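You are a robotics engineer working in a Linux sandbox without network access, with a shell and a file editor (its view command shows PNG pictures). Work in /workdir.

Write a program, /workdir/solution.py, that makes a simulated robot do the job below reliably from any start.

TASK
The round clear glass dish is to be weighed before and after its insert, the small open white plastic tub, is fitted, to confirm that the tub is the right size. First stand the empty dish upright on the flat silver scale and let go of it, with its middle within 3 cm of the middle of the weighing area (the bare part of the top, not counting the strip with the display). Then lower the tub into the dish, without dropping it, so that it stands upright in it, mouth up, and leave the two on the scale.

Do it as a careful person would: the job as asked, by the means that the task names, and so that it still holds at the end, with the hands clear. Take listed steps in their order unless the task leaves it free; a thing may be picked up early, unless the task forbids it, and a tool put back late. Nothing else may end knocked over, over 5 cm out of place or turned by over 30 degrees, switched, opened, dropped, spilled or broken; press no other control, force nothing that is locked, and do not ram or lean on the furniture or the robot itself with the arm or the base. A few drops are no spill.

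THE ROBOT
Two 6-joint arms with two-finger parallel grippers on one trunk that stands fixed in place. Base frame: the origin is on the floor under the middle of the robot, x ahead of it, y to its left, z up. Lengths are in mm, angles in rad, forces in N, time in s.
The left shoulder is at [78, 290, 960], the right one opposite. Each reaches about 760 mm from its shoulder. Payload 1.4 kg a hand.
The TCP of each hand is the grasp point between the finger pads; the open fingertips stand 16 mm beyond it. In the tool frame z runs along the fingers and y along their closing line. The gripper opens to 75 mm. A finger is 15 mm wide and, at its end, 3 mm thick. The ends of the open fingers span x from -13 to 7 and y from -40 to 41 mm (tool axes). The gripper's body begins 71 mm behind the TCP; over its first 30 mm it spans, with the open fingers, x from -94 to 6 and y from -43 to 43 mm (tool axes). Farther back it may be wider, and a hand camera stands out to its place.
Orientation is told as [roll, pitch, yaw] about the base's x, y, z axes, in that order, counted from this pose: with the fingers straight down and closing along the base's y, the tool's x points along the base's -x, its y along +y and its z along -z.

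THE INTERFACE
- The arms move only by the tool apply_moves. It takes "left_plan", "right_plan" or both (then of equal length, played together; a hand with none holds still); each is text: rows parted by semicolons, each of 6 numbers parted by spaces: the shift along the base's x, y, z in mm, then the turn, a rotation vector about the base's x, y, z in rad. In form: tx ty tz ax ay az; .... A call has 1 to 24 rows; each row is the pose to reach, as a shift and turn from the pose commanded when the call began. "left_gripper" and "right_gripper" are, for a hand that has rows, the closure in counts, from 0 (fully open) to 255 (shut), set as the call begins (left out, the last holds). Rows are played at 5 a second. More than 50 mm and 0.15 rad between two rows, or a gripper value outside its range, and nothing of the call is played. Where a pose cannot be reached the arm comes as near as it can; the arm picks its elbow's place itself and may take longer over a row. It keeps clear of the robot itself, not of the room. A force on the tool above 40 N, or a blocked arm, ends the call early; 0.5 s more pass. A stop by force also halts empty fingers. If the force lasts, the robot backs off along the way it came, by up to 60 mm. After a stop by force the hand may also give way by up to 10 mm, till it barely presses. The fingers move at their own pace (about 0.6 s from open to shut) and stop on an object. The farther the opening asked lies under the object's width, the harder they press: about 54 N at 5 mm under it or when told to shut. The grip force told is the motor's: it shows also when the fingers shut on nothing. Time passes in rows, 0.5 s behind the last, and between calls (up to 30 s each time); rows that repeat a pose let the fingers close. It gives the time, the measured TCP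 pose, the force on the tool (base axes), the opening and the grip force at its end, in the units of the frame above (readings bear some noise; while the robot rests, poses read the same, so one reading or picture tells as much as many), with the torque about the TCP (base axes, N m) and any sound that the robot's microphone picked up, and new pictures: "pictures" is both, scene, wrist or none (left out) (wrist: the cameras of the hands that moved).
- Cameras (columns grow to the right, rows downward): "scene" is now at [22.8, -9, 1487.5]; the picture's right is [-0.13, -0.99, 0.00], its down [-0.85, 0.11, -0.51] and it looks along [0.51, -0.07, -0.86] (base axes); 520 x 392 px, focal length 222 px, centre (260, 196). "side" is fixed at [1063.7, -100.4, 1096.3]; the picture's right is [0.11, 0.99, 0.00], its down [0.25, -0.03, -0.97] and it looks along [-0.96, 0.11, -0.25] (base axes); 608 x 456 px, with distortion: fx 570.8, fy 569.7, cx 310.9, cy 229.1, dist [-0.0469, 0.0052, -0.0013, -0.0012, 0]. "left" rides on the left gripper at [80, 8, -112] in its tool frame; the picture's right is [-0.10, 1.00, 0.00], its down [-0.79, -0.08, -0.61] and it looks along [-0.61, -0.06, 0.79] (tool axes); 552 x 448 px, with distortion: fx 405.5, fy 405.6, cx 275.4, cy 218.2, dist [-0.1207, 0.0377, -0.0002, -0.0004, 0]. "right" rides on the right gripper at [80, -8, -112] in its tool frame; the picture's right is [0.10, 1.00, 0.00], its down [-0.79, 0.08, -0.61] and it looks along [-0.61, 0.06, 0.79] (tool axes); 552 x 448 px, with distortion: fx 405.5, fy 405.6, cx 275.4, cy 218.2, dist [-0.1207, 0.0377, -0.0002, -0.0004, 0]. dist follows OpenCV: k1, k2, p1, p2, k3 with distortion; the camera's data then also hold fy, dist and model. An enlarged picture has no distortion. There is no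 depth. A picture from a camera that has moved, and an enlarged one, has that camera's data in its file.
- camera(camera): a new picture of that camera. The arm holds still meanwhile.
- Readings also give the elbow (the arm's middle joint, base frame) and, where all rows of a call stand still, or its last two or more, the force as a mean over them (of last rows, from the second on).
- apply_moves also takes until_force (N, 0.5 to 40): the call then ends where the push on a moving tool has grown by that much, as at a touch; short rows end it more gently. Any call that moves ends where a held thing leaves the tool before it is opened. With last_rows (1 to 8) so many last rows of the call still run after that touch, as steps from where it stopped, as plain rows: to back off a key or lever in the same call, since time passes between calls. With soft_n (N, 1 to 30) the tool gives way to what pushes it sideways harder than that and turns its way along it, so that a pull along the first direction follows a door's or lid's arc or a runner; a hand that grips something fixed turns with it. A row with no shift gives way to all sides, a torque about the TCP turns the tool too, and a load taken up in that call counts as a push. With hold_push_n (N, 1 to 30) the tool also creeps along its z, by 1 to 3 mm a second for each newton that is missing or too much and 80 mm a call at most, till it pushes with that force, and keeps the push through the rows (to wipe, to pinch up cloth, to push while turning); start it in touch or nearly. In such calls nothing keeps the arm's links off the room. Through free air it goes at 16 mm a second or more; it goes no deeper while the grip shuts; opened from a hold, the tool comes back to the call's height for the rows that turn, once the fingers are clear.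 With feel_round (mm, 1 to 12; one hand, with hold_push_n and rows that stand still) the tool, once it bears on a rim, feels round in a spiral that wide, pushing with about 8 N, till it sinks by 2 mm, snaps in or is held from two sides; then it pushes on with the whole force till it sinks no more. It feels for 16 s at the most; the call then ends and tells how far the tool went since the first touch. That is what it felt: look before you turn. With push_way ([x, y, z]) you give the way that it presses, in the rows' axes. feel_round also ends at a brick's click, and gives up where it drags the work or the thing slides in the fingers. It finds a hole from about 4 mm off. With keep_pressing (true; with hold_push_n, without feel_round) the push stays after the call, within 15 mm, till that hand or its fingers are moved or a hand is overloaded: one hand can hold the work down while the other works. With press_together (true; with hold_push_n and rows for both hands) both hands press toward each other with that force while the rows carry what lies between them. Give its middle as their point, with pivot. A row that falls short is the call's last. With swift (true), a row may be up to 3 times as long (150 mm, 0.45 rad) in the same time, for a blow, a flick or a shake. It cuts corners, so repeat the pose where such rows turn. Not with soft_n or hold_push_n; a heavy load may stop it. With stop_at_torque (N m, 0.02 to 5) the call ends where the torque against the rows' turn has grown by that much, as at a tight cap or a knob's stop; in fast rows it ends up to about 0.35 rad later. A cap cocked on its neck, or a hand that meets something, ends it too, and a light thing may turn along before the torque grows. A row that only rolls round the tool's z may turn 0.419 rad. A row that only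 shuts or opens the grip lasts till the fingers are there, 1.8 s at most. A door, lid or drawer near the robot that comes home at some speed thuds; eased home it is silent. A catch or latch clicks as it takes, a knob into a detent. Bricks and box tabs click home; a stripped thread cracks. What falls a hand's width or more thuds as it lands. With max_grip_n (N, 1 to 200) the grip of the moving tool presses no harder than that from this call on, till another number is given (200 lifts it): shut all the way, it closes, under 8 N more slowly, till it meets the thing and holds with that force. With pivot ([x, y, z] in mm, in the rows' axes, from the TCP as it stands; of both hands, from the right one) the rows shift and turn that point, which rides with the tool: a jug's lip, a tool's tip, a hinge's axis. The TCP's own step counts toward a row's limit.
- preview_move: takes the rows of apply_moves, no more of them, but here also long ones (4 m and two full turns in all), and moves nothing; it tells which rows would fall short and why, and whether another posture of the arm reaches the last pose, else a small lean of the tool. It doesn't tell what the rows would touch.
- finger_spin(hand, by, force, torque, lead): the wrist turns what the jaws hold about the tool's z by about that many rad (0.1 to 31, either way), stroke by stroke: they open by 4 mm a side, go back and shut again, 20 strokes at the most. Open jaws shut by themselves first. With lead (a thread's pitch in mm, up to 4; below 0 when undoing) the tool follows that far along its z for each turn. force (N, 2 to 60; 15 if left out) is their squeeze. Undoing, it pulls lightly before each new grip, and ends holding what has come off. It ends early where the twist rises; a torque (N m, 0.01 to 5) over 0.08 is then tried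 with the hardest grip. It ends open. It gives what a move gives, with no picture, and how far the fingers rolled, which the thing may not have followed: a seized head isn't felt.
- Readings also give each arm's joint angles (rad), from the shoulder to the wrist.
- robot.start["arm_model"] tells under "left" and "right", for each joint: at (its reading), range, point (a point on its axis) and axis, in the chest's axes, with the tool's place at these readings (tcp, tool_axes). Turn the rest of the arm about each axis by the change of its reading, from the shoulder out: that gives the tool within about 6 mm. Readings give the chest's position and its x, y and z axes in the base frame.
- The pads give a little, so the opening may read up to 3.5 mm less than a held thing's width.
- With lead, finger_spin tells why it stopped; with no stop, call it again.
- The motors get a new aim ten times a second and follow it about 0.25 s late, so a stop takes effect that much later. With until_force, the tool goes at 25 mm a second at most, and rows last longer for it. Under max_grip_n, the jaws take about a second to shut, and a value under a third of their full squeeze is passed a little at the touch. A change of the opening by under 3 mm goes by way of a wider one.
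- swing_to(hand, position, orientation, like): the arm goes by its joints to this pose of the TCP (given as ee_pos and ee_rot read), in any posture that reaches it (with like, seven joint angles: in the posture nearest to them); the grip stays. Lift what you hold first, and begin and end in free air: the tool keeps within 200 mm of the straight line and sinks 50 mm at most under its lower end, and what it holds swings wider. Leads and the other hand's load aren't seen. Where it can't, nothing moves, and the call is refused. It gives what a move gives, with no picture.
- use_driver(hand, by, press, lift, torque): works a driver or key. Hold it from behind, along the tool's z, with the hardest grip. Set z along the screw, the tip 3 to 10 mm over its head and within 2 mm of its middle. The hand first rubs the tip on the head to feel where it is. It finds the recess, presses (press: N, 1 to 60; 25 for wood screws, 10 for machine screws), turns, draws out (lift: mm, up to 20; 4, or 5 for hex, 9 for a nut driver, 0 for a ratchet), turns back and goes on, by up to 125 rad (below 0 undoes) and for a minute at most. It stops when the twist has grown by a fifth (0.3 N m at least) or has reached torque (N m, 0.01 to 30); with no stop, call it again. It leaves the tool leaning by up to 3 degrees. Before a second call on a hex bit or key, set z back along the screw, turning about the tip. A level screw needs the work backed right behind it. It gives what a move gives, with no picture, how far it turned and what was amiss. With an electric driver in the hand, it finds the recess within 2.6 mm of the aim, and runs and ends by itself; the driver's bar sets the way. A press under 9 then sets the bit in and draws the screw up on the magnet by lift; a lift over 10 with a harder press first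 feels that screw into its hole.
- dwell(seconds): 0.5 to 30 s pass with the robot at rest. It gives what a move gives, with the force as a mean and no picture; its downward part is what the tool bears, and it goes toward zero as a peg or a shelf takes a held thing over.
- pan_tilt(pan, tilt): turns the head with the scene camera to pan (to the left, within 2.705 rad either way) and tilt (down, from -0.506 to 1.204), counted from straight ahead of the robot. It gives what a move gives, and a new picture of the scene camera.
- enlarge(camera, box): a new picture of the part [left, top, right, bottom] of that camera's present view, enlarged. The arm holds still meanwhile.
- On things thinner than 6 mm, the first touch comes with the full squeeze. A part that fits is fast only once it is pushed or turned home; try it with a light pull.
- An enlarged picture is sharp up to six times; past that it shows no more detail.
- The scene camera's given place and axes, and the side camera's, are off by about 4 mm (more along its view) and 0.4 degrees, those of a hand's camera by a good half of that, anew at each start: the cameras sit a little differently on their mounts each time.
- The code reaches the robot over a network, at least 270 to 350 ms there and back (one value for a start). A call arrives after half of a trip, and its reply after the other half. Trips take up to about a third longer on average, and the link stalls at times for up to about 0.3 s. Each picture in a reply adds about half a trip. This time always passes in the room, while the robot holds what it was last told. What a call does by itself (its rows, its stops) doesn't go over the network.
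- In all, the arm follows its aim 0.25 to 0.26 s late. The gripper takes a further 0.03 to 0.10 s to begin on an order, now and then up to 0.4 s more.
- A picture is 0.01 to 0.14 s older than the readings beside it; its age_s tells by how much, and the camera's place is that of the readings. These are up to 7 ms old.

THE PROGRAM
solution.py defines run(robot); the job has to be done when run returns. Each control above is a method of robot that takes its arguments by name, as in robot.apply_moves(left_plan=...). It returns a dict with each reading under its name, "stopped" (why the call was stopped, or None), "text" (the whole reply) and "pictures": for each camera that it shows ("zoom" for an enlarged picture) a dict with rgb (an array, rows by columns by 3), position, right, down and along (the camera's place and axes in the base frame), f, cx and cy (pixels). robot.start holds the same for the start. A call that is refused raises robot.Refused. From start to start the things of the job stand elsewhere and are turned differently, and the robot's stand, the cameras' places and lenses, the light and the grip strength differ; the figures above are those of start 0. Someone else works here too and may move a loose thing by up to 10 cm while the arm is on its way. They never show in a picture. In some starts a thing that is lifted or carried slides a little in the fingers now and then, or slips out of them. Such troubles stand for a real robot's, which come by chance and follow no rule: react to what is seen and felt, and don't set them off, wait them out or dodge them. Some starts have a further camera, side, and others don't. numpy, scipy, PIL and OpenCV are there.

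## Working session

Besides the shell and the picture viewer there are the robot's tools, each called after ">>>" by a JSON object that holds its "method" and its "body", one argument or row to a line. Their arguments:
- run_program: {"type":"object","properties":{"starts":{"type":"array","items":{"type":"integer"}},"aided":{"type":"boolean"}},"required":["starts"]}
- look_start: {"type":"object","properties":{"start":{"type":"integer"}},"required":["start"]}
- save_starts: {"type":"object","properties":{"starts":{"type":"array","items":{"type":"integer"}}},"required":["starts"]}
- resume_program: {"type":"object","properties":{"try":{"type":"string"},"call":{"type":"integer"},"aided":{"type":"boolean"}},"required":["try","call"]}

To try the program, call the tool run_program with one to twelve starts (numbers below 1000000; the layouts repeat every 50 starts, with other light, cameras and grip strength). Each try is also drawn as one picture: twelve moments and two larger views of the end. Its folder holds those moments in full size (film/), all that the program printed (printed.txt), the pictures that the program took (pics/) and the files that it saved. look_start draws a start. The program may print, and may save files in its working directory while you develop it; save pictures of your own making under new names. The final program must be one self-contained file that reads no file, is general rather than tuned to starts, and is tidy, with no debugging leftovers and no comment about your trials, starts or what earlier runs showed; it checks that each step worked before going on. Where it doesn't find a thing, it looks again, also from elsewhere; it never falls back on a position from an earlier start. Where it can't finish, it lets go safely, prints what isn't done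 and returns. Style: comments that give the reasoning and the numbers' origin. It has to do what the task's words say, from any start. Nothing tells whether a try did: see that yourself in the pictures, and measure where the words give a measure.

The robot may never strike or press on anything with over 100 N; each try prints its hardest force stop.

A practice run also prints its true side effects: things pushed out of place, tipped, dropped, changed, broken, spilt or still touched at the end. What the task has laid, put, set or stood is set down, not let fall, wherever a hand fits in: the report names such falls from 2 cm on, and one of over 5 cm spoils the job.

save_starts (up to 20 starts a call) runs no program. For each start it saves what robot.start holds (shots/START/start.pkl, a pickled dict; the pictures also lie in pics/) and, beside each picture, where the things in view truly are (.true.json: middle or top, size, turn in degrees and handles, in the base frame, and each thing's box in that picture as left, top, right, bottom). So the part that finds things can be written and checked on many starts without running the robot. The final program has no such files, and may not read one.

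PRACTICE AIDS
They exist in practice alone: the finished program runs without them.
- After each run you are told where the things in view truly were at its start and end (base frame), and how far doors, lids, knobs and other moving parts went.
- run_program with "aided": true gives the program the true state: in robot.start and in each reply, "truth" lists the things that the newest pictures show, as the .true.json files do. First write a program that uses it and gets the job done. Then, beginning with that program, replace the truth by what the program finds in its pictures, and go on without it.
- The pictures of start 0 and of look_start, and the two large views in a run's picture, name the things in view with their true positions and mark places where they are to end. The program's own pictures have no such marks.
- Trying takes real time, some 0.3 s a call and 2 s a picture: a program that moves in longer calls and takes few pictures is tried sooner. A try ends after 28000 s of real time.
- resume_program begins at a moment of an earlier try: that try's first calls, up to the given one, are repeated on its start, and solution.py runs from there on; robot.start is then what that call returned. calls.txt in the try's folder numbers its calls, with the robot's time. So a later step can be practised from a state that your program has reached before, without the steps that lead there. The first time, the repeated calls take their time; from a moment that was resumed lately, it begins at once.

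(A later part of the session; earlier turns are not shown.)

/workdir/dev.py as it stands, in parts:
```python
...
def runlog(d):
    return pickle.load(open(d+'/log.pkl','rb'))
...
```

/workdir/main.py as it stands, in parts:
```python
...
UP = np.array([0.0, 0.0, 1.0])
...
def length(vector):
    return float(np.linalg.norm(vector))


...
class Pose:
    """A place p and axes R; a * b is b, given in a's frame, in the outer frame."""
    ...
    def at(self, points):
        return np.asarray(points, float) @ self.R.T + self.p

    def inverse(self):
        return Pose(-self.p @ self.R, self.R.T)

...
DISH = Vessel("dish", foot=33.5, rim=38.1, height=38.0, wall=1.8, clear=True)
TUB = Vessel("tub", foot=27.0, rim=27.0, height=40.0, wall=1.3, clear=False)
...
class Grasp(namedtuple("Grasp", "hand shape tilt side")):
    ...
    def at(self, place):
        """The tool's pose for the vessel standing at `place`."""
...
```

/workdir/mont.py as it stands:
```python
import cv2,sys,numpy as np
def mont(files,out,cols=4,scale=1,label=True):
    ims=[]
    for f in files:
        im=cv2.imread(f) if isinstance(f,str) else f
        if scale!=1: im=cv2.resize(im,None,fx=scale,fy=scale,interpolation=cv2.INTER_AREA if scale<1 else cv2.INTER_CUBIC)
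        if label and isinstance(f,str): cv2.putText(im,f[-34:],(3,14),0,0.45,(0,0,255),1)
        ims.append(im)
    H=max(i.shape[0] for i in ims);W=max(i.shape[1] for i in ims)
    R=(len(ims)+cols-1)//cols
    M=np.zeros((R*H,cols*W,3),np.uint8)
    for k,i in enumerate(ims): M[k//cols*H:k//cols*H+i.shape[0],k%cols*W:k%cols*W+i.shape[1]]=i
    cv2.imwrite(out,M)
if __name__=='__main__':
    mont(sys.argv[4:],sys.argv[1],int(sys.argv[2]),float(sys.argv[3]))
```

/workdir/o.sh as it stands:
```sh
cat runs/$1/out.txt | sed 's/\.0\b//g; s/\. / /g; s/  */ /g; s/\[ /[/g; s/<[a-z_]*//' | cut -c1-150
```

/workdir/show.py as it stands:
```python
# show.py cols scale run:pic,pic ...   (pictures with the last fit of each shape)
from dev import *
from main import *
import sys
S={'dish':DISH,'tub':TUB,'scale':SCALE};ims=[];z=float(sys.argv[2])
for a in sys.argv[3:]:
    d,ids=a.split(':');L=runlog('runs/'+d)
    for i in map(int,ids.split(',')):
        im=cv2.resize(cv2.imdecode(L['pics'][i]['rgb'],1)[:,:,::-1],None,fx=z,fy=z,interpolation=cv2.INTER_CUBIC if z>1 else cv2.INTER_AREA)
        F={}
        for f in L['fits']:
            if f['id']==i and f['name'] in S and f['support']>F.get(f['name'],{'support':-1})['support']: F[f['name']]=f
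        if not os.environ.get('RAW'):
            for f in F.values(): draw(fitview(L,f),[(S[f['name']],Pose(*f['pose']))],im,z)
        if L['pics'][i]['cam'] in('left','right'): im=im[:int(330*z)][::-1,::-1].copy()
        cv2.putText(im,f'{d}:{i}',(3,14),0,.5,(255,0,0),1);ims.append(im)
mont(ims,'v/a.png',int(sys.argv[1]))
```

View /workdir/runs/006_start18/film.png

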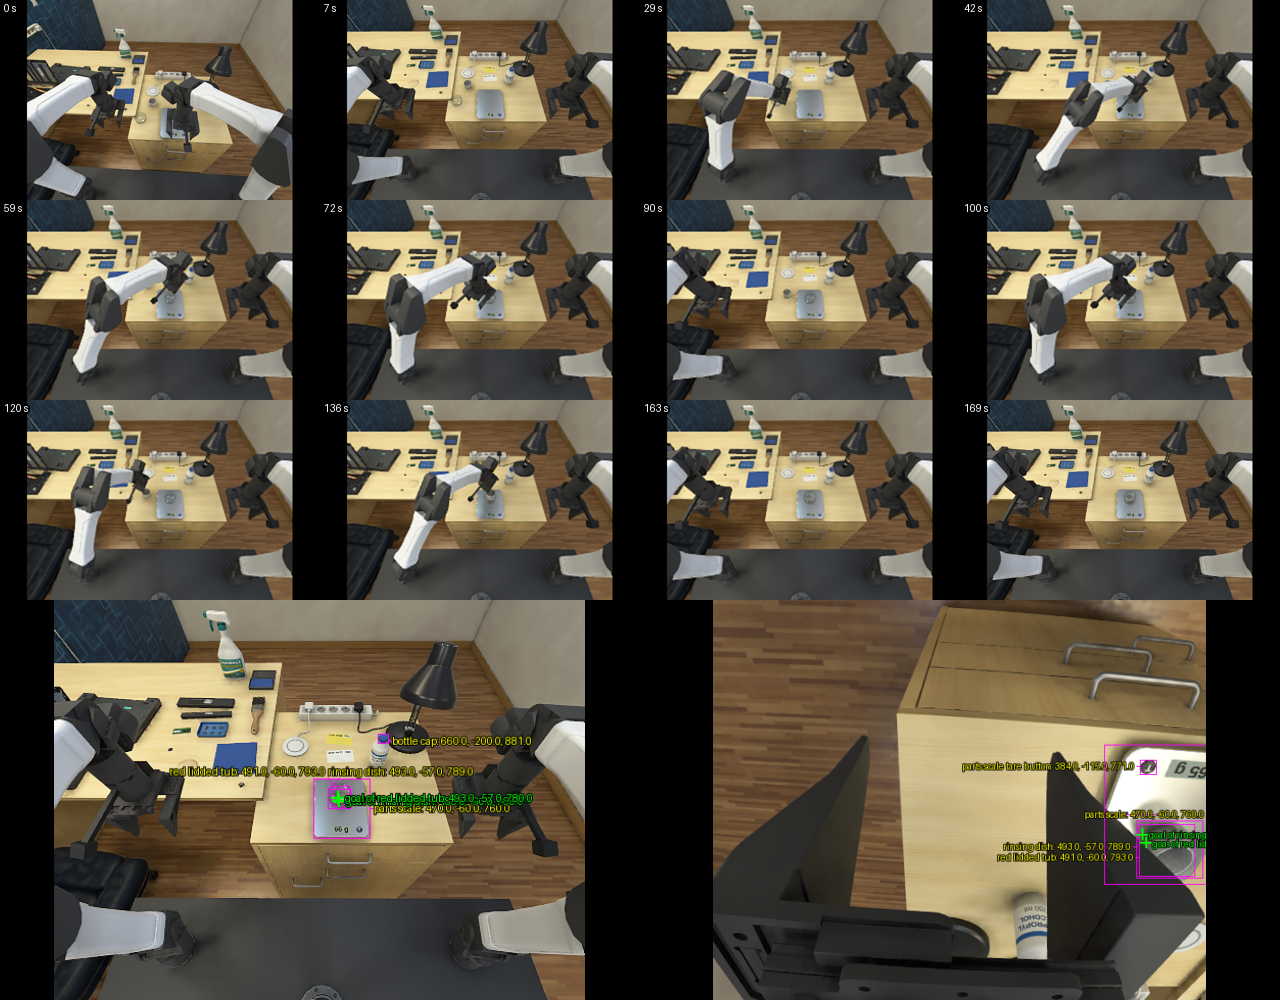

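>>> {"method": "run_program", "body": {
  "starts": [2,5,8,9,12,13,16,19],
  "aided": true
}}

```text
start 2: the program ran to its end; ended at 172 s after 104 calls; force stops 0; side effects: none; picture: runs/007_start2/film.png
truly, at the start (base frame, mm): rinsing dish middle [390.0, 113.0, 771.0], turned 180.0 degrees; parts scale pan top [438.0, -110.0, 769.0], turned -90.0 degrees; red lidded tub middle [529.0, 46.0, 771.0], turned -51.0 degrees; parts scale tare button middle [334.0, -165.0, 771.0], slid to -0.0 (shut 0.0, open 2.0); wad of old tape middle [500.0, 220.0, 775.0]; parts scale middle [420.0, -110.0, 760.0], turned -90.0 degrees; blue microfibre cloth middle [620.0, 262.0, 773.0], its own corners [[540.0, 332.0, 773.0], [550.0, 182.0, 773.0], [699.0, 193.0, 773.0], [690.0, 343.0, 773.0]], 100% lying open; wad of old tape middle [519.0, 489.0, 775.0]; bottle cap middle [610.0, -250.0, 881.0], turned -90.0 degrees; upper cabinet drawer middle [484.0, -141.0, 631.0], slid to 0.0 (shut 0.0, open 360.0); isopropyl alcohol bottle middle [610.0, -250.0, 818.0], turned -90.0 degrees; white job ticket middle [650.0, -120.0, 752.0], its own corners [[617.0, -72.0, 752.0], [624.0, -172.0, 752.0], [684.0, -168.0, 752.0], [677.0, -68.0, 752.0]], 100% lying open
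truly, at the end (base frame, mm): rinsing dish middle [435.0, -109.0, 789.0], turned 150.0 degrees; parts scale pan top [438.0, -110.0, 769.0], turned -90.0 degrees; red lidded tub middle [437.0, -112.0, 793.0], turned -62.0 degrees; parts scale tare button middle [334.0, -165.0, 771.0], slid to -0.0 (shut 0.0, open 2.0); wad of old tape middle [500.0, 220.0, 775.0]; parts scale middle [420.0, -110.0, 760.0], turned -90.0 degrees; bottle cap middle [610.0, -250.0, 881.0], turned -90.0 degrees; isopropyl alcohol bottle middle [610.0, -250.0, 818.0], turned -90.0 degrees; blue microfibre cloth middle [620.0, 262.0, 773.0], its own corners [[540.0, 332.0, 773.0], [550.0, 182.0, 773.0], [699.0, 193.0, 773.0], [690.0, 343.0, 773.0]], 100% lying open
truly, parts that move: parts scale tare button slides from 0 (shut) to 2 (open) mm: -0 at the start, -0 to -0 on the way, -0 at the end; upper cabinet drawer slides from 0 (shut) to 360 (open) mm: 0 at the start, 0 to 0 on the way, 0 at the end; lower cabinet drawer slides from 0 (shut) to 360 (open) mm: 0 at the start, 0 to 0 on the way, 0 at the end
the tub isn't where it was

start 5: the program ran to its end; ended at 142 s after 86 calls; force stops 0; side effects: none; picture: runs/007_start5/film.png
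truly, at the start (base frame, mm): rinsing dish middle [341.0, 68.0, 771.0], turned -73.0 degrees; parts scale pan top [438.0, -160.0, 769.0], turned -90.0 degrees; red lidded tub middle [463.0, 60.0, 771.0], turned -130.0 degrees; parts scale tare button middle [334.0, -215.0, 771.0], slid to -0.0 (shut 0.0, open 2.0); parts scale middle [420.0, -160.0, 760.0], turned -90.0 degrees; wad of old tape middle [500.0, 170.0, 775.0]; bottle cap middle [610.0, -300.0, 881.0], turned -90.0 degrees; isopropyl alcohol bottle middle [610.0, -300.0, 818.0], turned -90.0 degrees; upper cabinet drawer middle [484.0, -191.0, 631.0], slid to 0.0 (shut 0.0, open 360.0); blue microfibre cloth middle [620.0, 212.0, 773.0], its own corners [[540.0, 282.0, 773.0], [550.0, 132.0, 773.0], [699.0, 143.0, 773.0], [690.0, 293.0, 773.0]], 100% lying open; white job ticket middle [650.0, -170.0, 752.0], its own corners [[617.0, -122.0, 752.0], [624.0, -222.0, 752.0], [683.0, -218.0, 752.0], [677.0, -118.0, 752.0]], 100% lying open; wad of old tape middle [519.0, 439.0, 775.0]
truly, at the end (base frame, mm): rinsing dish middle [441.0, -157.0, 789.0], turned -109.0 degrees; parts scale pan top [438.0, -160.0, 769.0], turned -90.0 degrees; red lidded tub middle [443.0, -160.0, 793.0], turned -151.0 degrees; parts scale tare button middle [334.0, -215.0, 771.0], slid to -0.0 (shut 0.0, open 2.0); parts scale middle [420.0, -160.0, 760.0], turned -90.0 degrees; wad of old tape middle [519.0, 439.0, 775.0]; wad of old tape middle [500.0, 170.0, 775.0]; bottle cap middle [610.0, -300.0, 881.0], turned -90.0 degrees; isopropyl alcohol bottle middle [610.0, -300.0, 818.0], turned -90.0 degrees; blue microfibre cloth middle [620.0, 212.0, 773.0], its own corners [[540.0, 282.0, 773.0], [550.0, 132.0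, 773.0], [699.0, 143.0, 773.0], [690.0, 293.0, 773.0]], 100% lying open
truly, parts that move: parts scale tare button slides from 0 (shut) to 2 (open) mm: -0 at the start, -0 to -0 on the way, -0 at the end; upper cabinet drawer slides from 0 (shut) to 360 (open) mm: 0 at the start, 0 to 0 on the way, 0 at the end; lower cabinet drawer slides from 0 (shut) to 360 (open) mm: 0 at the start, 0 to 0 on the way, 0 at the end

start 8: the program ran to its end; ended at 139 s after 86 calls; force stops 0; side effects: none; picture: runs/007_start8/film.png
truly, at the start (base frame, mm): rinsing dish middle [346.0, 8.0, 771.0], turned -159.0 degrees; parts scale pan top [438.0, -160.0, 769.0], turned -90.0 degrees; red lidded tub middle [502.0, 59.0, 771.0], turned 11.0 degrees; parts scale tare button middle [334.0, -215.0, 771.0], slid to -0.0 (shut 0.0, open 2.0); parts scale middle [420.0, -160.0, 760.0], turned -90.0 degrees; wad of old tape middle [500.0, 170.0, 775.0]; bottle cap middle [610.0, -300.0, 881.0], turned -90.0 degrees; isopropyl alcohol bottle middle [610.0, -300.0, 818.0], turned -90.0 degrees; blue microfibre cloth middle [620.0, 212.0, 773.0], its own corners [[540.0, 282.0, 773.0], [550.0, 132.0, 773.0], [699.0, 143.0, 773.0], [690.0, 293.0, 773.0]], 100% lying open; upper cabinet drawer middle [484.0, -191.0, 631.0], slid to 0.0 (shut 0.0, open 360.0); white job ticket middle [650.0, -170.0, 752.0], its own corners [[617.0, -122.0, 752.0], [624.0, -222.0, 752.0], [683.0, -218.0, 752.0], [677.0, -118.0, 752.0]], 100% lying open; wad of old tape middle [519.0, 439.0, 775.0]
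truly, at the end (base frame, mm): rinsing dish middle [436.0, -153.0, 789.0], turned 170.0 degrees; parts scale pan top [438.0, -160.0, 769.0], turned -90.0 degrees; red lidded tub middle [436.0, -156.0, 793.0], turned -8.0 degrees; parts scale tare button middle [334.0, -215.0, 771.0], slid to -0.0 (shut 0.0, open 2.0); parts scale middle [420.0, -160.0, 760.0], turned -90.0 degrees; wad of old tape middle [519.0, 439.0, 775.0]; wad of old tape middle [500.0, 170.0, 775.0]; bottle cap middle [610.0, -300.0, 881.0], turned -90.0 degrees; isopropyl alcohol bottle middle [610.0, -300.0, 818.0], turned -90.0 degrees; blue microfibre cloth middle [620.0, 212.0, 773.0], its own corners [[540.0, 282.0, 773.0], [550.0, 132.0, 773.0], [699.0, 143.0, 773.0], [690.0, 293.0, 773.0]], 100% lying open
truly, parts that move: parts scale tare button slides from 0 (shut) to 2 (open) mm: -0 at the start, -0 to -0 on the way, -0 at the end; upper cabinet drawer slides from 0 (shut) to 360 (open) mm: 0 at the start, 0 to 0 on the way, 0 at the end; lower cabinet drawer slides from 0 (shut) to 360 (open) mm: 0 at the start, 0 to 0 on the way, 0 at the end

start 9: the program ran to its end; ended at 148 s after 89 calls; force stops 0; side effects: none; picture: runs/007_start9/film.png
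truly, at the start (base frame, mm): rinsing dish middle [339.0, -8.0, 771.0], turned 58.0 degrees; parts scale pan top [438.0, -160.0, 769.0], turned -90.0 degrees; red lidded tub middle [443.0, 65.0, 771.0], turned 115.0 degrees; parts scale tare button middle [334.0, -215.0, 771.0], slid to -0.0 (shut 0.0, open 2.0); parts scale middle [420.0, -160.0, 760.0], turned -90.0 degrees; wad of old tape middle [500.0, 170.0, 775.0]; bottle cap middle [610.0, -300.0, 881.0], turned -90.0 degrees; isopropyl alcohol bottle middle [610.0, -300.0, 818.0], turned -90.0 degrees; upper cabinet drawer middle [484.0, -191.0, 631.0], slid to 0.0 (shut 0.0, open 360.0); white job ticket middle [650.0, -170.0, 752.0], its own corners [[617.0, -122.0, 752.0], [624.0, -222.0, 752.0], [683.0, -218.0, 752.0], [677.0, -118.0, 752.0]], 100% lying open
truly, at the end (base frame, mm): rinsing dish middle [443.0, -159.0, 789.0], turned 31.0 degrees; parts scale pan top [438.0, -160.0, 769.0], turned -90.0 degrees; red lidded tub middle [444.0, -161.0, 793.0], turned 94.0 degrees; parts scale tare button middle [334.0, -215.0, 771.0], slid to -0.0 (shut 0.0, open 2.0); parts scale middle [420.0, -160.0, 760.0], turned -90.0 degrees; bottle cap middle [610.0, -300.0, 881.0], turned -90.0 degrees; isopropyl alcohol bottle middle [610.0, -300.0, 818.0], turned -90.0 degrees; blue microfibre cloth middle [620.0, 212.0, 773.0], its own corners [[540.0, 282.0, 773.0], [550.0, 132.0, 773.0], [699.0, 143.0, 773.0], [690.0, 293.0, 773.0]], 100% lying open
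truly, parts that move: parts scale tare button slides from 0 (shut) to 2 (open) mm: -0 at the start, -0 to -0 on the way, -0 at the end; upper cabinet drawer slides from 0 (shut) to 360 (open) mm: 0 at the start, 0 to 0 on the way, 0 at the end; lower cabinet drawer slides from 0 (shut) to 360 (open) mm: 0 at the start, 0 to 0 on the way, 0 at the end

start 12: the program ran to its end; ended at 161 s after 96 calls; force stops 0; side effects: none; picture: runs/007_start12/film.png
truly, at the start (base frame, mm): rinsing dish middle [351.0, 91.0, 771.0], turned 170.0 degrees; parts scale pan top [438.0, -110.0, 769.0], turned -90.0 degrees; red lidded tub middle [513.0, 61.0, 771.0], turned -5.0 degrees; parts scale tare button middle [334.0, -165.0, 771.0], slid to -0.0 (shut 0.0, open 2.0); wad of old tape middle [500.0, 220.0, 775.0]; parts scale middle [420.0, -110.0, 760.0], turned -90.0 degrees; blue microfibre cloth middle [620.0, 262.0, 773.0], its own corners [[540.0, 332.0, 773.0], [550.0, 182.0, 773.0], [699.0, 193.0, 773.0], [690.0, 343.0, 773.0]], 100% lying open; bottle cap middle [610.0, -250.0, 881.0], turned -90.0 degrees; isopropyl alcohol bottle middle [610.0, -250.0, 818.0], turned -90.0 degrees; upper cabinet drawer middle [484.0, -141.0, 631.0], slid to 0.0 (shut 0.0, open 360.0)
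truly, at the end (base frame, mm): rinsing dish middle [437.0, -112.0, 789.0], turned 136.0 degrees; parts scale pan top [438.0, -110.0, 769.0], turned -90.0 degrees; red lidded tub middle [439.0, -115.0, 793.0], turned -28.0 degrees; parts scale tare button middle [334.0, -165.0, 771.0], slid to -0.0 (shut 0.0, open 2.0); wad of old tape middle [500.0, 220.0, 775.0]; parts scale middle [420.0, -110.0, 760.0], turned -90.0 degrees; bottle cap middle [610.0, -250.0, 881.0], turned -90.0 degrees; isopropyl alcohol bottle middle [610.0, -250.0, 818.0], turned -90.0 degrees; blue microfibre cloth middle [620.0, 262.0, 773.0], its own corners [[540.0, 332.0, 773.0], [550.0, 182.0, 773.0], [699.0, 193.0, 773.0], [690.0, 343.0, 773.0]], 100% lying open
truly, parts that move: parts scale tare button slides from 0 (shut) to 2 (open) mm: -0 at the start, -0 to -0 on the way, -0 at the end; upper cabinet drawer slides from 0 (shut) to 360 (open) mm: 0 at the start, 0 to 0 on the way, 0 at the end; lower cabinet drawer slides from 0 (shut) to 360 (open) mm: 0 at the start, 0 to 0 on the way, 0 at the end

start 13: the program ran to its end; ended at 174 s after 106 calls; force stops 0; side effects: none; picture: runs/007_start13/film.png
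truly, at the start (base frame, mm): rinsing dish middle [357.0, 98.0, 771.0], turned 104.0 degrees; parts scale pan top [438.0, -110.0, 769.0], turned -90.0 degrees; red lidded tub middle [580.0, 70.0, 771.0], turned 60.0 degrees; parts scale tare button middle [334.0, -165.0, 771.0], slid to -0.0 (shut 0.0, open 2.0); parts scale middle [420.0, -110.0, 760.0], turned -90.0 degrees; wad of old tape middle [500.0, 220.0, 775.0]; bottle cap middle [610.0, -250.0, 881.0], turned -90.0 degrees; blue microfibre cloth middle [620.0, 263.0, 773.0], its own corners [[540.0, 332.0, 773.0], [550.0, 183.0, 773.0], [699.0, 193.0, 773.0], [690.0, 343.0, 773.0]], 100% lying open; upper cabinet drawer middle [484.0, -141.0, 631.0], slid to 0.0 (shut 0.0, open 360.0); isopropyl alcohol bottle middle [610.0, -250.0, 818.0], turned -90.0 degrees; white job ticket middle [650.0, -120.0, 752.0], its own corners [[617.0, -72.0, 752.0], [624.0, -172.0, 752.0], [684.0, -168.0, 752.0], [677.0, -68.0, 752.0]], 100% lying open
truly, at the end (base frame, mm): rinsing dish middle [442.0, -107.0, 789.0], turned 82.0 degrees; parts scale pan top [438.0, -110.0, 769.0], turned -90.0 degrees; red lidded tub middle [440.0, -110.0, 793.0], turned 33.0 degrees; parts scale tare button middle [334.0, -165.0, 771.0], slid to -0.0 (shut 0.0, open 2.0); wad of old tape middle [500.0, 220.0, 775.0]; parts scale middle [420.0, -110.0, 760.0], turned -90.0 degrees; bottle cap middle [610.0, -250.0, 881.0], turned -90.0 degrees; isopropyl alcohol bottle middle [610.0, -250.0, 818.0], turned -90.0 degrees; blue microfibre cloth middle [620.0, 263.0, 773.0], its own corners [[540.0, 332.0, 773.0], [550.0, 183.0, 773.0], [699.0, 193.0, 773.0], [690.0, 343.0, 773.0]], 100% lying open
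truly, parts that move: parts scale tare button slides from 0 (shut) to 2 (open) mm: -0 at the start, -0 to -0 on the way, -0 at the end; upper cabinet drawer slides from 0 (shut) to 360 (open) mm: 0 at the start, 0 to 0 on the way, 0 at the end; lower cabinet drawer slides from 0 (shut) to 360 (open) mm: 0 at the start, 0 to 0 on the way, 0 at the end
the dish isn't where it was

start 16: the program ran to its end; ended at 151 s after 88 calls; force stops 0; side effects: none; picture: runs/007_start16/film.png
truly, at the start (base frame, mm): rinsing dish middle [437.0, 98.0, 771.0], turned -170.0 degrees; parts scale pan top [488.0, -110.0, 769.0], turned -90.0 degrees; red lidded tub middle [553.0, 81.0, 771.0], turned 19.0 degrees; parts scale tare button middle [384.0, -165.0, 771.0], slid to -0.0 (shut 0.0, open 2.0); wad of old tape middle [550.0, 220.0, 775.0]; parts scale middle [470.0, -110.0, 760.0], turned -90.0 degrees; blue microfibre cloth middle [670.0, 263.0, 773.0], its own corners [[590.0, 332.0, 773.0], [600.0, 183.0, 773.0], [749.0, 193.0, 773.0], [740.0, 343.0, 773.0]], 100% lying open; wad of old tape middle [569.0, 489.0, 775.0]
truly, at the end (base frame, mm): rinsing dish middle [490.0, -113.0, 789.0], turned 168.0 degrees; parts scale pan top [488.0, -110.0, 769.0], turned -90.0 degrees; red lidded tub middle [487.0, -116.0, 793.0], turned -8.0 degrees; parts scale tare button middle [384.0, -165.0, 771.0], slid to -0.0 (shut 0.0, open 2.0); wad of old tape middle [550.0, 220.0, 775.0]; parts scale middle [470.0, -110.0, 760.0], turned -90.0 degrees; bottle cap middle [660.0, -250.0, 881.0], turned -90.0 degrees
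truly, parts that move: parts scale tare button slides from 0 (shut) to 2 (open) mm: -0 at the start, -0 to -0 on the way, -0 at the end; upper cabinet drawer slides from 0 (shut) to 360 (open) mm: 0 at the start, 0 to 0 on the way, 0 at the end; lower cabinet drawer slides from 0 (shut) to 360 (open) mm: 0 at the start, 0 to 0 on the way, 0 at the end

start 19: the program ran to its end; ended at 154 s after 93 calls; force stops 0; side effects: none; picture: runs/007_start19/film.png
truly, at the start (base frame, mm): rinsing dish middle [347.0, 78.0, 771.0], turned 88.0 degrees; parts scale pan top [438.0, -110.0, 769.0], turned -90.0 degrees; red lidded tub middle [584.0, 36.0, 771.0], turned -31.0 degrees; parts scale tare button middle [334.0, -165.0, 771.0], slid to -0.0 (shut 0.0, open 2.0); parts scale middle [420.0, -110.0, 760.0], turned -90.0 degrees; wad of old tape middle [500.0, 220.0, 775.0]; bottle cap middle [610.0, -250.0, 881.0], turned -90.0 degrees; isopropyl alcohol bottle middle [610.0, -250.0, 818.0], turned -90.0 degrees; upper cabinet drawer middle [484.0, -141.0, 631.0], slid to 0.0 (shut 0.0, open 360.0); blue microfibre cloth middle [620.0, 262.0, 773.0], its own corners [[540.0, 332.0, 773.0], [550.0, 182.0, 773.0], [699.0, 193.0, 773.0], [690.0, 343.0, 773.0]], 100% lying open; white job ticket middle [650.0, -120.0, 752.0], its own corners [[617.0, -72.0, 752.0], [624.0, -172.0, 752.0], [684.0, -168.0, 752.0], [677.0, -68.0, 752.0]], 100% lying open
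truly, at the end (base frame, mm): rinsing dish middle [442.0, -108.0, 789.0], turned 60.0 degrees; parts scale pan top [438.0, -110.0, 769.0], turned -90.0 degrees; red lidded tub middle [440.0, -111.0, 793.0], turned -55.0 degrees; parts scale tare button middle [334.0, -165.0, 771.0], slid to -0.0 (shut 0.0, open 2.0); wad of old tape middle [500.0, 220.0, 775.0]; parts scale middle [420.0, -110.0, 760.0], turned -90.0 degrees; bottle cap middle [610.0, -250.0, 881.0], turned -90.0 degrees; isopropyl alcohol bottle middle [610.0, -250.0, 818.0], turned -90.0 degrees; blue microfibre cloth middle [620.0, 262.0, 773.0], its own corners [[540.0, 332.0, 773.0], [550.0, 182.0, 773.0], [699.0, 193.0, 773.0], [690.0, 343.0, 773.0]], 100% lying open
truly, parts that move: parts scale tare button slides from 0 (shut) to 2 (open) mm: -0 at the start, -0 to -0 on the way, -0 at the end; upper cabinet drawer slides from 0 (shut) to 360 (open) mm: 0 at the start, 0 to 0 on the way, 0 at the end; lower cabinet drawer slides from 0 (shut) to 360 (open) mm: 0 at the start, 0 to 0 on the way, 0 at the end
```

```bash
cd /workdir && for s in 2 5 8 9 12 13 16 19; do echo == $s; sh o.sh 007_start$s | grep -E '!!|GRIP|Error'; done
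```

```text
== 2
c21 r GRIP (0, 30) 4.2 30.3 [391 114 772]/2 [529 46 771]/0
c34 r GRIP (20,) 19.9 0 [438 -111 789]/0 [529 46 771]/0
!! RETRY 50 the tub isn't where it was
c73 r GRIP (0, 30) 4.8 29.8 [438 -111 789]/0 [463 74 774]/3
c94 r GRIP (10.3,) 10 0 [435 -109 789]/0 [437 -112 793]/0
== 5
c19 r GRIP (0, 30) 3.8 31.8 [344 66 771]/2 [463 60 771]/0
c32 r GRIP (20,) 19.7 0 [441 -160 789]/0 [463 60 771]/0
c54 r GRIP (0, 30) 4.7 31.6 [441 -160 789]/0 [463 62 773]/3
c76 r GRIP (9.7,) 9.6 0 [441 -157 789]/0 [443 -160 793]/0
== 8
c19 r GRIP (0, 30) 3.6 31.2 [348 8 772]/2 [502 59 771]/0
c31 r GRIP (20,) 19.9 0.1 [437 -155 789]/0 [502 59 771]/0
c54 r GRIP (0, 30) 4.4 30.5 [437 -155 789]/0 [501 60 773]/3
c76 r GRIP (9.4,) 8.5 0 [436 -153 789]/0 [436 -156 793]/0
== 9
c19 r GRIP (0, 30) 4.3 30.5 [340 -9 772]/2 [443 65 771]/0
c31 r GRIP (20,) 20.3 0 [442 -160 789]/0 [443 65 771]/0
c55 r GRIP (0, 30) 5.1 29.1 [442 -160 789]/0 [442 68 772]/2
c79 r GRIP (10.1,) 10 0.2 [443 -159 789]/0 [444 -161 793]/0
== 12
c19 r GRIP (0, 30) 4.2 32.5 [354 91 771]/1 [513 61 771]/0
c34 r GRIP (20,) 20.4 0.1 [440 -115 789]/0 [513 61 771]/0
c59 r GRIP (0, 30) 5 31.7 [440 -115 789]/0 [511 59 772]/2
c86 r GRIP (10,) 10.7 0.1 [437 -112 789]/0 [439 -115 793]/0
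== 13
!! RETRY 14 the dish isn't where it was
c39 r GRIP (0, 30) 4.4 30.3 [429 35 772]/3 [580 70 771]/0
c51 r GRIP (20,) 20.9 0 [437 -111 789]/0 [580 70 771]/0
c74 l GRIP (0, 30) 4.9 29.6 [437 -111 789]/0 [580 73 772]/2
c96 l GRIP (10,) 10.2 0.1 [442 -107 789]/0 [440 -110 793]/0
== 16
c21 r GRIP (0, 30) 4.1 30.8 [437 97 771]/2 [553 81 771]/0
c35 r GRIP (20,) 20.1 0.1 [488 -115 789]/0 [553 81 771]/0
c58 l GRIP (0, 30) 5.1 30.1 [488 -115 789]/0 [550 83 772]/1
c78 l GRIP (9.9,) 10.1 0 [490 -113 789]/0 [487 -116 793]/0
== 19
c22 r GRIP (0, 30) 4.1 29.8 [351 76 771]/1 [584 36 771]/0
c35 r GRIP (20,) 20.2 0 [438 -110 789]/0 [584 36 771]/0
c59 l GRIP (0, 30) 5.1 29.5 [438 -110 789]/0 [582 38 773]/3
c83 l GRIP (10.2,) 10.1 0 [442 -108 789]/0 [440 -111 793]/0
```

```bash
cd /workdir && cat > slides.py <<'E'
from dev import *
from main import *
import sys
for d in sorted(sum((glob.glob(f'runs/{a}*') for a in sys.argv[1:]),[])):
    L=runlog(d);prev={};o=[]
    for f in L['fits']:
        if f['where'].startswith('check_load') and f['name'] in('dish','tub'):
            sh=DISH if f['name']=='dish' else TUB
            c=Pose(*f['cam']).inverse()*Pose(*f['pose']);m=c.at(sh.middle);ax=c.R[:,2]
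            if f['name'] in prev:
                o.append('%s%.1f/%.1f'%(f['name'][0],length(m-prev[f['name']][0]),np.degrees(np.arccos(min(1,ax@prev[f['name']][1])))))
            prev[f['name']]=m,ax
    print(d[5:],' '.join(o))
E
python3 slides.py 005 006 007; ls runs/007_start19; cat runs/007_start19/calls.txt | head -5 | cut -c1-200
```

```text
005_start0 d0.1/0.0 d3.7/0.0 d3.0/0.0 d0.4/0.0 t3.4/0.0 t1.6/0.0 t0.8/0.0 t0.1/0.0 t0.2/0.0 t0.5/0.0 t0.5/0.0
005_start1 d0.4/1.9 d0.4/2.5 d4.6/3.2 d3.8/3.8 t6.8/2.5 t2.0/2.4 t1.8/2.9 t4.3/3.5 t1.3/4.0 t1.9/4.6 t0.8/5.1
005_start11 d0.1/4.2 d0.3/5.2 d0.1/5.9 d0.1/6.5 t0.6/3.3 t0.3/4.0 t0.6/4.7 t0.9/5.2 t1.2/5.6 t0.4/6.1 t0.4/6.5
005_start4 d0.3/0.0 d0.6/0.0 d0.1/0.0 d0.2/0.0 t2.2/0.0 t4.3/0.0 t0.7/0.0 t0.1/0.0 t4.9/1.4 t6.2/1.5 t2.1/1.7
005_start7 d2.5/0.0 d2.8/0.0 d0.3/0.0 d0.2/0.0 t0.2/0.0 t3.0/0.0 t0.5/0.0 t0.1/0.0 t5.5/0.0 t5.8/0.0 t0.2/0.0
006_start10 d3.2/0.0 d3.4/0.0 d0.1/0.0 d0.2/0.0 t0.5/0.0 t0.2/0.0 t0.5/0.0 t0.4/0.0 t0.2/0.0 t0.3/0.0 t0.0/0.0
006_start14 d0.3/3.0 d0.8/3.4 d2.9/3.9 d3.2/4.4 t0.2/0.0 t0.8/0.0 t1.0/0.0 t0.2/0.0 t0.6/0.0 t0.1/0.0 t0.1/0.0
006_start15 d0.1/3.6 d2.7/4.7 d2.4/5.6 d2.9/6.8 t5.6/5.7 t0.7/6.8 t0.2/7.7 t0.0/8.5 t0.4/9.4 t0.1/10.2 t0.1/11.0
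006_start17 d0.1/0.0 d2.9/0.0 d3.3/0.0 d0.2/0.0 t1.4/0.0 t1.6/0.0 t0.5/0.0 t0.0/0.0 t0.3/0.0 t0.1/0.0 t0.2/0.0
006_start18 d0.1/0.0 d0.3/0.0 d0.1/0.0 d1.0/0.0 t0.2/0.0 t0.3/0.0 t0.2/0.0 t0.1/0.0 t0.3/0.0 t0.1/0.0 t0.1/0.0
006_start6 d0.1/0.0 d0.3/0.0 d0.0/0.0 d0.2/0.0 t4.6/0.0 t0.4/0.0 t0.3/0.0 t0.6/0.0 t0.9/0.0 t0.2/0.0 t0.1/0.0
007_start12 d0.2/2.7 d3.4/3.3 d1.8/3.8 d2.5/4.4 t3.4/0.0 t0.6/0.0 t0.2/0.8 t0.2/1.0 t0.3/1.3 t0.6/1.7 t0.2/1.7
007_start13 d2.2/0.0 d3.8/0.0 d0.3/0.0 d0.4/0.0 t1.4/2.6 t0.5/3.0 t0.3/3.4 t0.0/3.9 t1.3/4.4 t1.1/4.6 t0.2/4.9
007_start16 d0.1/3.0 d3.5/3.8 d0.1/4.3 d0.3/4.8 t0.7/3.4 t0.6/4.3 t0.2/4.7 t0.0/5.2 t0.7/5.8 t0.5/6.3 t13.9/7.0
007_start19 d0.3/0.0 d3.0/0.0 d3.1/0.0 d0.2/0.0 t0.1/2.5 t7.5/3.4 t0.3/3.6 t0.0/4.0 t0.3/4.5 t0.1/4.8 t0.2/5.2
007_start2 d0.2/0.0 d3.3/0.0 d0.3/0.0 d0.2/0.0 t0.3/1.3 t0.7/1.6 t0.2/1.8 t0.1/1.8 t0.1/2.0 t0.2/2.0 t0.1/1.7
007_start5 d0.1/3.7 d0.6/4.5 d0.1/5.1 d0.1/5.7 t3.4/5.1 t0.6/6.0 t1.5/6.9 t0.5/7.7 t1.7/8.3 t0.1/8.9 t0.3/9.5
007_start8 d0.6/0.0 d1.0/0.0 d0.2/0.0 d0.1/0.0 t2.5/0.0 t0.4/0.0 t0.3/0.0 t0.1/0.0 t0.5/0.0 t0.8/0.0 t0.1/0.0
007_start9 d0.1/2.1 d8.5/3.4 d8.9/3.7 d14.5/5.6 t0.8/1.4 t0.6/1.5 t0.8/1.5 t0.1/1.9 t0.2/2.1 t0.2/2.4 t0.2/2.6
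calls.txt
film
film.png
log.pkl
out.txt
pics
printed.txt
solution.py
1 2.7 s apply_moves
2 5.5 s apply_moves
3 7.0 s pan_tilt
4 7.5 s enlarge
5 8.0 s enlarge
```

```bash
cd /workdir && sh o.sh 007_start9 | sed -n 15,32p; sh o.sh 007_start16 | tail -14 | head -8; cat runs/007_start9/pics/*right.json | head -c 900
```

```text
c17 r pick x1 [370 -26 777.] miss [0.8 -0.9 -0.3] w 35 F 0.6 [339 -8 771]/0 [443 65 771]/0
 p10 pick dish [344.9 1.8 740.8] lean 0.4 sup 0.95 seen 0.89 err [-2.3 7.5 4.7] 0
c19 r GRIP (0, 30) 4.3 30.5 [340 -9 772]/2 [443 65 771]/0
 p11 check_load dish [345.5 1.2 741.9] lean 2.5 sup 0.96 seen 0.69 err [-2.1 7.5 4.8] 2
c21 r pick x1 [369 -26 789.] miss [-1.7 -2.3 -4.1] w 4.3 F -1.8 [337 -11 780]/2 [443 65 771]/0
 p12 check_load dish [342.9 -1.4 749.8] lean 3 sup 0.96 seen 0.69 err [-1.5 7.1 4.7] 2
c23 r bring x1 [365 -28 802.] miss [-0.7 -1.5 -3.5] w 4.3 F -0.5 [335 -13 791]/0 [443 65 771]/0
c24 r bring x1 [455 -191 802.] miss [-2 -0.4 -2.4] w 4.3 F 1 [436 -160 795]/1 [443 65 771]/0
 p13 check_load dish [446.7 -149.8 758 ] lean 3 sup 0.91 seen 0.72 err [2.2 6.7 -2.1] 1
 p13 resight_scale scale [430.2 -156 756 ] lean 0.2 sup 0.98 seen 0.19 err [1.3 1.3 2.6 -0.2 -0 -0.4] 
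c27 r bring x2 [452 -197 799.] miss [-0.9 -0.3 -0.8] w 4.3 F -1.1 [434 -168 792]/2 [443 65 771]/0
 p14 check_load dish [443.4 -164.2 761.3] lean 3 sup 0.95 seen 0.69 err [0.3 1.6 4.1] 2
c29 r bring x1 [455 -191 786.] miss [4 0.6 7.5] w 4.3 F 2.6 [442 -160 789]/1 [443 65 771]/0
 p15 check_load dish [455.4 -144.5 749.3] lean 4.9 sup 0.86 seen 0.73 err [4.9 11.3 -4.9] 1
c31 r GRIP (20,) 20.3 0 [442 -160 789]/0 [443 65 771]/0
c32 r set_down x1 [457 -191 817.] miss [0.9 -0.6 0.8] w 20.3 F -0.2 [442 -160 789]/0 [443 65 771]/0
c33 r survey x1 [458 -192 863.] miss [1.3 -0.4 2.6] w 20.3 F 1.1 [442 -160 789]/0 [443 65 771]/0
c34 r survey x1 [421 -202 945.] miss [0.8 0.8 1.9] w 20.3 F -0.3 [442 -160 789]/0 [443 65 771]/0
 p32 check_load tub [492.9 -111.6 785.2] lean 4.1 sup 0.95 seen 0.68 err [-0.3 -1.7 -1.5] 0
 p32 resight_scale scale [475.5 -107.1 762.3] lean 0.5 sup 0.99 seen 0.20 err [-0.9 -2.5 -0.6 -0.5 -0.2 0.1] 
 p32 insert_tub dish [493.8 -111.8 761.7] lean 0.3 sup 0.92 seen 0.65 err [-0.5 -2.1 -1.9] 0
c74 l bring x1 [507 -92 806.] miss [-0.9 0.8 -0.9] w 5.1 F -0.7 [488 -115 789]/0 [486 -115 796]/1
 p33 check_load tub [492.2 -111.7 768 ] lean 4.4 sup 0.94 seen 0.68 err [-0.1 -2.1 -1.7] 1
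c76 l bring x1 [507 -92 800.] miss [1.2 -0.7 3.6] w 4.9 F 0.3 [488 -115 789]/0 [487 -117 794]/0
 p34 check_load tub [489.9 -100.2 770.8] lean 5 sup 0.88 seen 0.67 err [-3.7 11 3.1] 0
c78 l GRIP (9.9,) 10.1 0 [490 -113 789]/0 [487 -116 793]/0
{"position": [225.4, -143.9, 1093.6], "right": [-0.0986, 0.9951, 0.0099], "down": [0.7869, 0.0718, 0.6129], "along": [0.6092, 0.0683, -0.7901], "f": 405.5, "cx": 275.4, "cy": 218.2, "fy": 405.6, "dist": [-0.1207, 0.0377, -0.0002, -0.0004, 0], "model": "radial", "age_s": 0.043}{"position": [210.3, -250.6, 1019.6], "right": [-0.4512, 0.8923, -0.0152], "down": [0.5983, 0.315, 0.7367], "along": [0.6622, 0.3234, -0.676], "f": 405.5, "cx": 275.4, "cy": 218.2, "fy": 405.6, "dist": [-0.1207, 0.0377, -0.0002, -0.0004, 0], "model": "radial", "age_s": 0.05}{"position": [262.3, -160.0, 958.4], "right": [-0.7719, 0.6328, 0.061], "down": [0.3948, 0.4018, 0.8262], "along": [0.4983, 0.6619, -0.56], "f": 405.5, "cx": 275.4, "cy": 218.2, "fy": 405.6, "dist": [-0.1207, 0.0377, -0.0002, -0.0004, 0], "model": "radial", "age_s": 0.052}{"position": [277.8, -140.4, 921.4], "right": [-0.7751, 0.6285, 0.0655], "d
```

```bash
cd /workdir && cat > slides.py <<'E'
from dev import *
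from main import *
import sys
for d in sorted(sum((glob.glob(f'runs/{a}*') for a in sys.argv[1:]),[])):
    L=runlog(d);prev={};o=[]
    for f in L['fits']:
        if f['where'].startswith('check_load') and f['name'] in('dish','tub'):
            sh=DISH if f['name']=='dish' else TUB
            c=Pose(*f['cam']).inverse()*Pose(*f['pose']);m=c.at(UP*sh.height);m=m/length(m)*130
            if f['name'] in prev:
                o.append('%s%.1f'%(f['name'][0],length(m-prev[f['name']])))
            prev[f['name']]=m
    print(d[5:],' '.join(o))
E
python3 slides.py 005 006 007; python3 show.py 3 0.9 007_start9:12,13,15 007_start16:32,33,34
```

```text
005_start0 d0.0 d1.0 d0.7 d0.2 t0.5 t0.2 t0.1 t0.0 t0.1 t0.1 t0.1
005_start1 d0.2 d0.2 d0.8 d0.7 t1.0 t0.3 t0.4 t0.7 t0.2 t0.2 t0.2
005_start11 d0.1 d0.1 d0.0 d0.1 t0.1 t0.0 t0.0 t0.1 t0.2 t0.1 t0.1
005_start4 d0.1 d0.3 d0.0 d0.1 t0.2 t0.6 t0.4 t0.1 t0.8 t0.9 t0.4
005_start7 d0.7 d0.8 d0.2 d0.2 t0.0 t0.5 t0.1 t0.0 t0.8 t0.8 t0.1
006_start10 d0.7 d0.7 d0.0 d0.1 t0.1 t0.1 t0.1 t0.0 t0.1 t0.1 t0.0
006_start14 d0.1 d0.3 d0.8 d0.8 t0.1 t0.0 t0.1 t0.0 t0.0 t0.1 t0.1
006_start15 d0.0 d0.7 d0.6 d0.8 t0.8 t0.2 t0.1 t0.0 t0.0 t0.1 t0.0
006_start17 d0.0 d0.6 d0.7 d0.1 t0.2 t0.3 t0.1 t0.0 t0.1 t0.1 t0.1
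006_start18 d0.0 d0.1 d0.0 d0.3 t0.1 t0.1 t0.1 t0.0 t0.1 t0.1 t0.1
006_start6 d0.0 d0.1 d0.0 d0.0 t0.8 t0.1 t0.1 t0.2 t0.2 t0.1 t0.1
007_start12 d0.0 d0.8 d0.4 d0.5 t0.5 t0.1 t0.1 t0.0 t0.1 t0.2 t0.1
007_start13 d0.5 d1.0 d0.0 d0.1 t0.2 t0.2 t0.2 t0.0 t0.2 t0.3 t0.1
007_start16 d0.1 d0.9 d0.1 d0.2 t0.1 t0.1 t0.1 t0.0 t0.1 t0.1 t2.5
007_start19 d0.1 d0.8 d0.8 d0.1 t0.0 t1.2 t0.2 t0.0 t0.1 t0.1 t0.1
007_start2 d0.0 d0.7 d0.1 d0.1 t0.1 t0.2 t0.1 t0.0 t0.1 t0.0 t0.1
007_start5 d0.0 d0.2 d0.0 d0.0 t0.5 t0.1 t0.4 t0.1 t0.2 t0.1 t0.1
007_start8 d0.2 d0.2 d0.1 d0.0 t0.3 t0.1 t0.1 t0.0 t0.1 t0.1 t0.0
007_start9 d0.0 d1.7 d1.9 d2.8 t0.2 t0.1 t0.3 t0.0 t0.1 t0.1 t0.0
```

View /workdir/v/a.png

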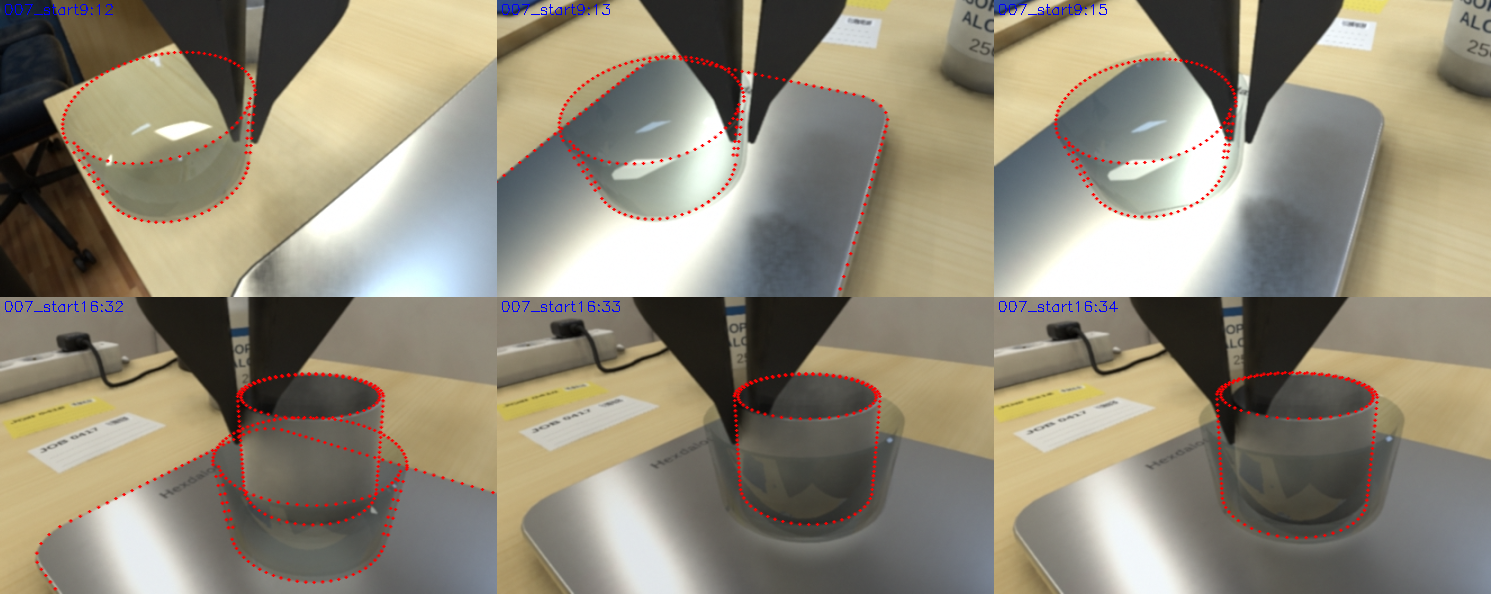

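```bash
cd /workdir && cat > st.py <<'E'
from dev import *
from main import *
import sys,collections
G=collections.defaultdict(list)
for d in sorted(sum((glob.glob(f'runs/{a}*') for a in sys.argv[1:]),[])):
    L=runlog(d)
    for f in L['fits']:
        w=f['where'].split('<')[0]
        if w.startswith('find') and L['pics'][f['id']]['f']<1100: continue
        G[w,f['name']].append((f['support'],f['seen'],*(abs(f['err'][:3]) if f['err'] is not None else (0,0,0))))
np.set_printoptions(precision=2)
for k,v in G.items():
    v=np.array(v);print(k,len(v),'sup',np.percentile(v[:,0],[0,5,50]),'seen',np.percentile(v[:,1],[0,5,50]),'err95',np.percentile(v[:,2:],95,axis=0).round(1))
E
python3 st.py 005 006 007; for d in runs/00[567]*; do sh o.sh ${d#runs/} | grep -v '^ p' | grep -B2 -E 'GRIP \([0-9.]*,\)' | grep bring | sed 's/.*miss \[[^ ]* [^ ]* \([^]]*\)\].* \([0-9]*\)\]\/[0-9]* \[.* \([0-9]*\)\].*/\1:\2,\3/' | tr '\n' ' '; echo; done
```

```text
('find_scale', 'scale') 128 sup [0.68 0.68 0.87] seen [1. 1. 1.] err95 [2.1 0.7 3.2]
('find_vessel', 'tub') 64 sup [0.94 0.96 0.98] seen [1. 1. 1.] err95 [3.2 2.5 3.9]
('find_vessel', 'dish') 64 sup [0.94 0.96 0.97] seen [1. 1. 1.] err95 [1.  2.3 1.4]
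('sight_scale', 'fingers') 45 sup [0.95 1.   1.  ] seen [1. 1. 1.] err95 [0. 0. 0.]
('sight_scale', 'scale') 90 sup [0.99 0.99 0.99] seen [0.74 0.8  0.89] err95 [10.5 15.9 17.3]
('pick', 'dish') 86 sup [0.2  0.49 0.96] seen [0.89 0.89 0.93] err95 [38.9 11.4 10.4]
('check_load', 'dish') 95 sup [0.86 0.9  0.94] seen [0.67 0.68 0.7 ] err95 [3.7 7.7 7. ]
('resight_scale', 'scale') 95 sup [0.87 0.98 0.99] seen [0.11 0.13 0.2 ] err95 [3.3 4.3 5.1]
('pick', 'tub') 80 sup [0.1  0.92 0.97] seen [0.76 0.82 0.92] err95 [5.8 9.3 7.3]
('check_load', 'tub') 152 sup [0.87 0.92 0.97] seen [0.62 0.63 0.68] err95 [5.8 5.9 6.4]
('insert_tub', 'dish') 76 sup [0.75 0.84 0.93] seen [0.43 0.51 0.64] err95 [2.8 3.3 4.5]
1.2:791,771 7 :789,771 0.2:789,798 1.4:789,793 
2.1:789,771 4.3:789,771 -0.1:789,800 1.1:789,797 
1.6:791,771 4.6:789,771 -0.6:789,796 3.5:789,794 
1.7:789,771 7.1:789,771 0.6:789,801 3.2:789,794 
-0.2:789,771 5.4:789,771 -1.3:789,799 2.4:789,794 
1.5:789,771 7.1:789,771 -1 :789,795 3.4:789,794 
1.6:789,771 6.3:789,771 1.7:789,799 2.9:789,794 
-0.2:793,771 3.9:789,771 0 :789,796 3.3:789,794 
0.4:790,771 7.2:789,771 -0.9:789,796 1.9:789,793 
-1 :790,771 3.4:789,771 0.8:789,797 4.2:789,795 
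-0.6:789,771 4.9:789,771 0.5:789,797 2.5:789,794 
1.3:793,771 5 :789,771 0.8:789,797 3.1:789,794 
1.3:790,771 5.3:789,771 1.1:789,798 2.8:789,794 
-0.8:790,771 3.4:789,771 -0.9:789,796 3.6:789,794 
-0.5:789,771 7.3:789,771 0.8:789,798 2.4:789,794 
-0.6:790,771 4.2:789,771 0.1:789,798 2 :789,794 
1.5:790,771 7 :789,771 -1.4:789,794 3.9:789,794 
0.9:789,771 6.4:789,771 1.1:789,799 2 :789,794 
-0.8:792,771 7.5:789,771 -1 :789,796 2.8:789,794 
```

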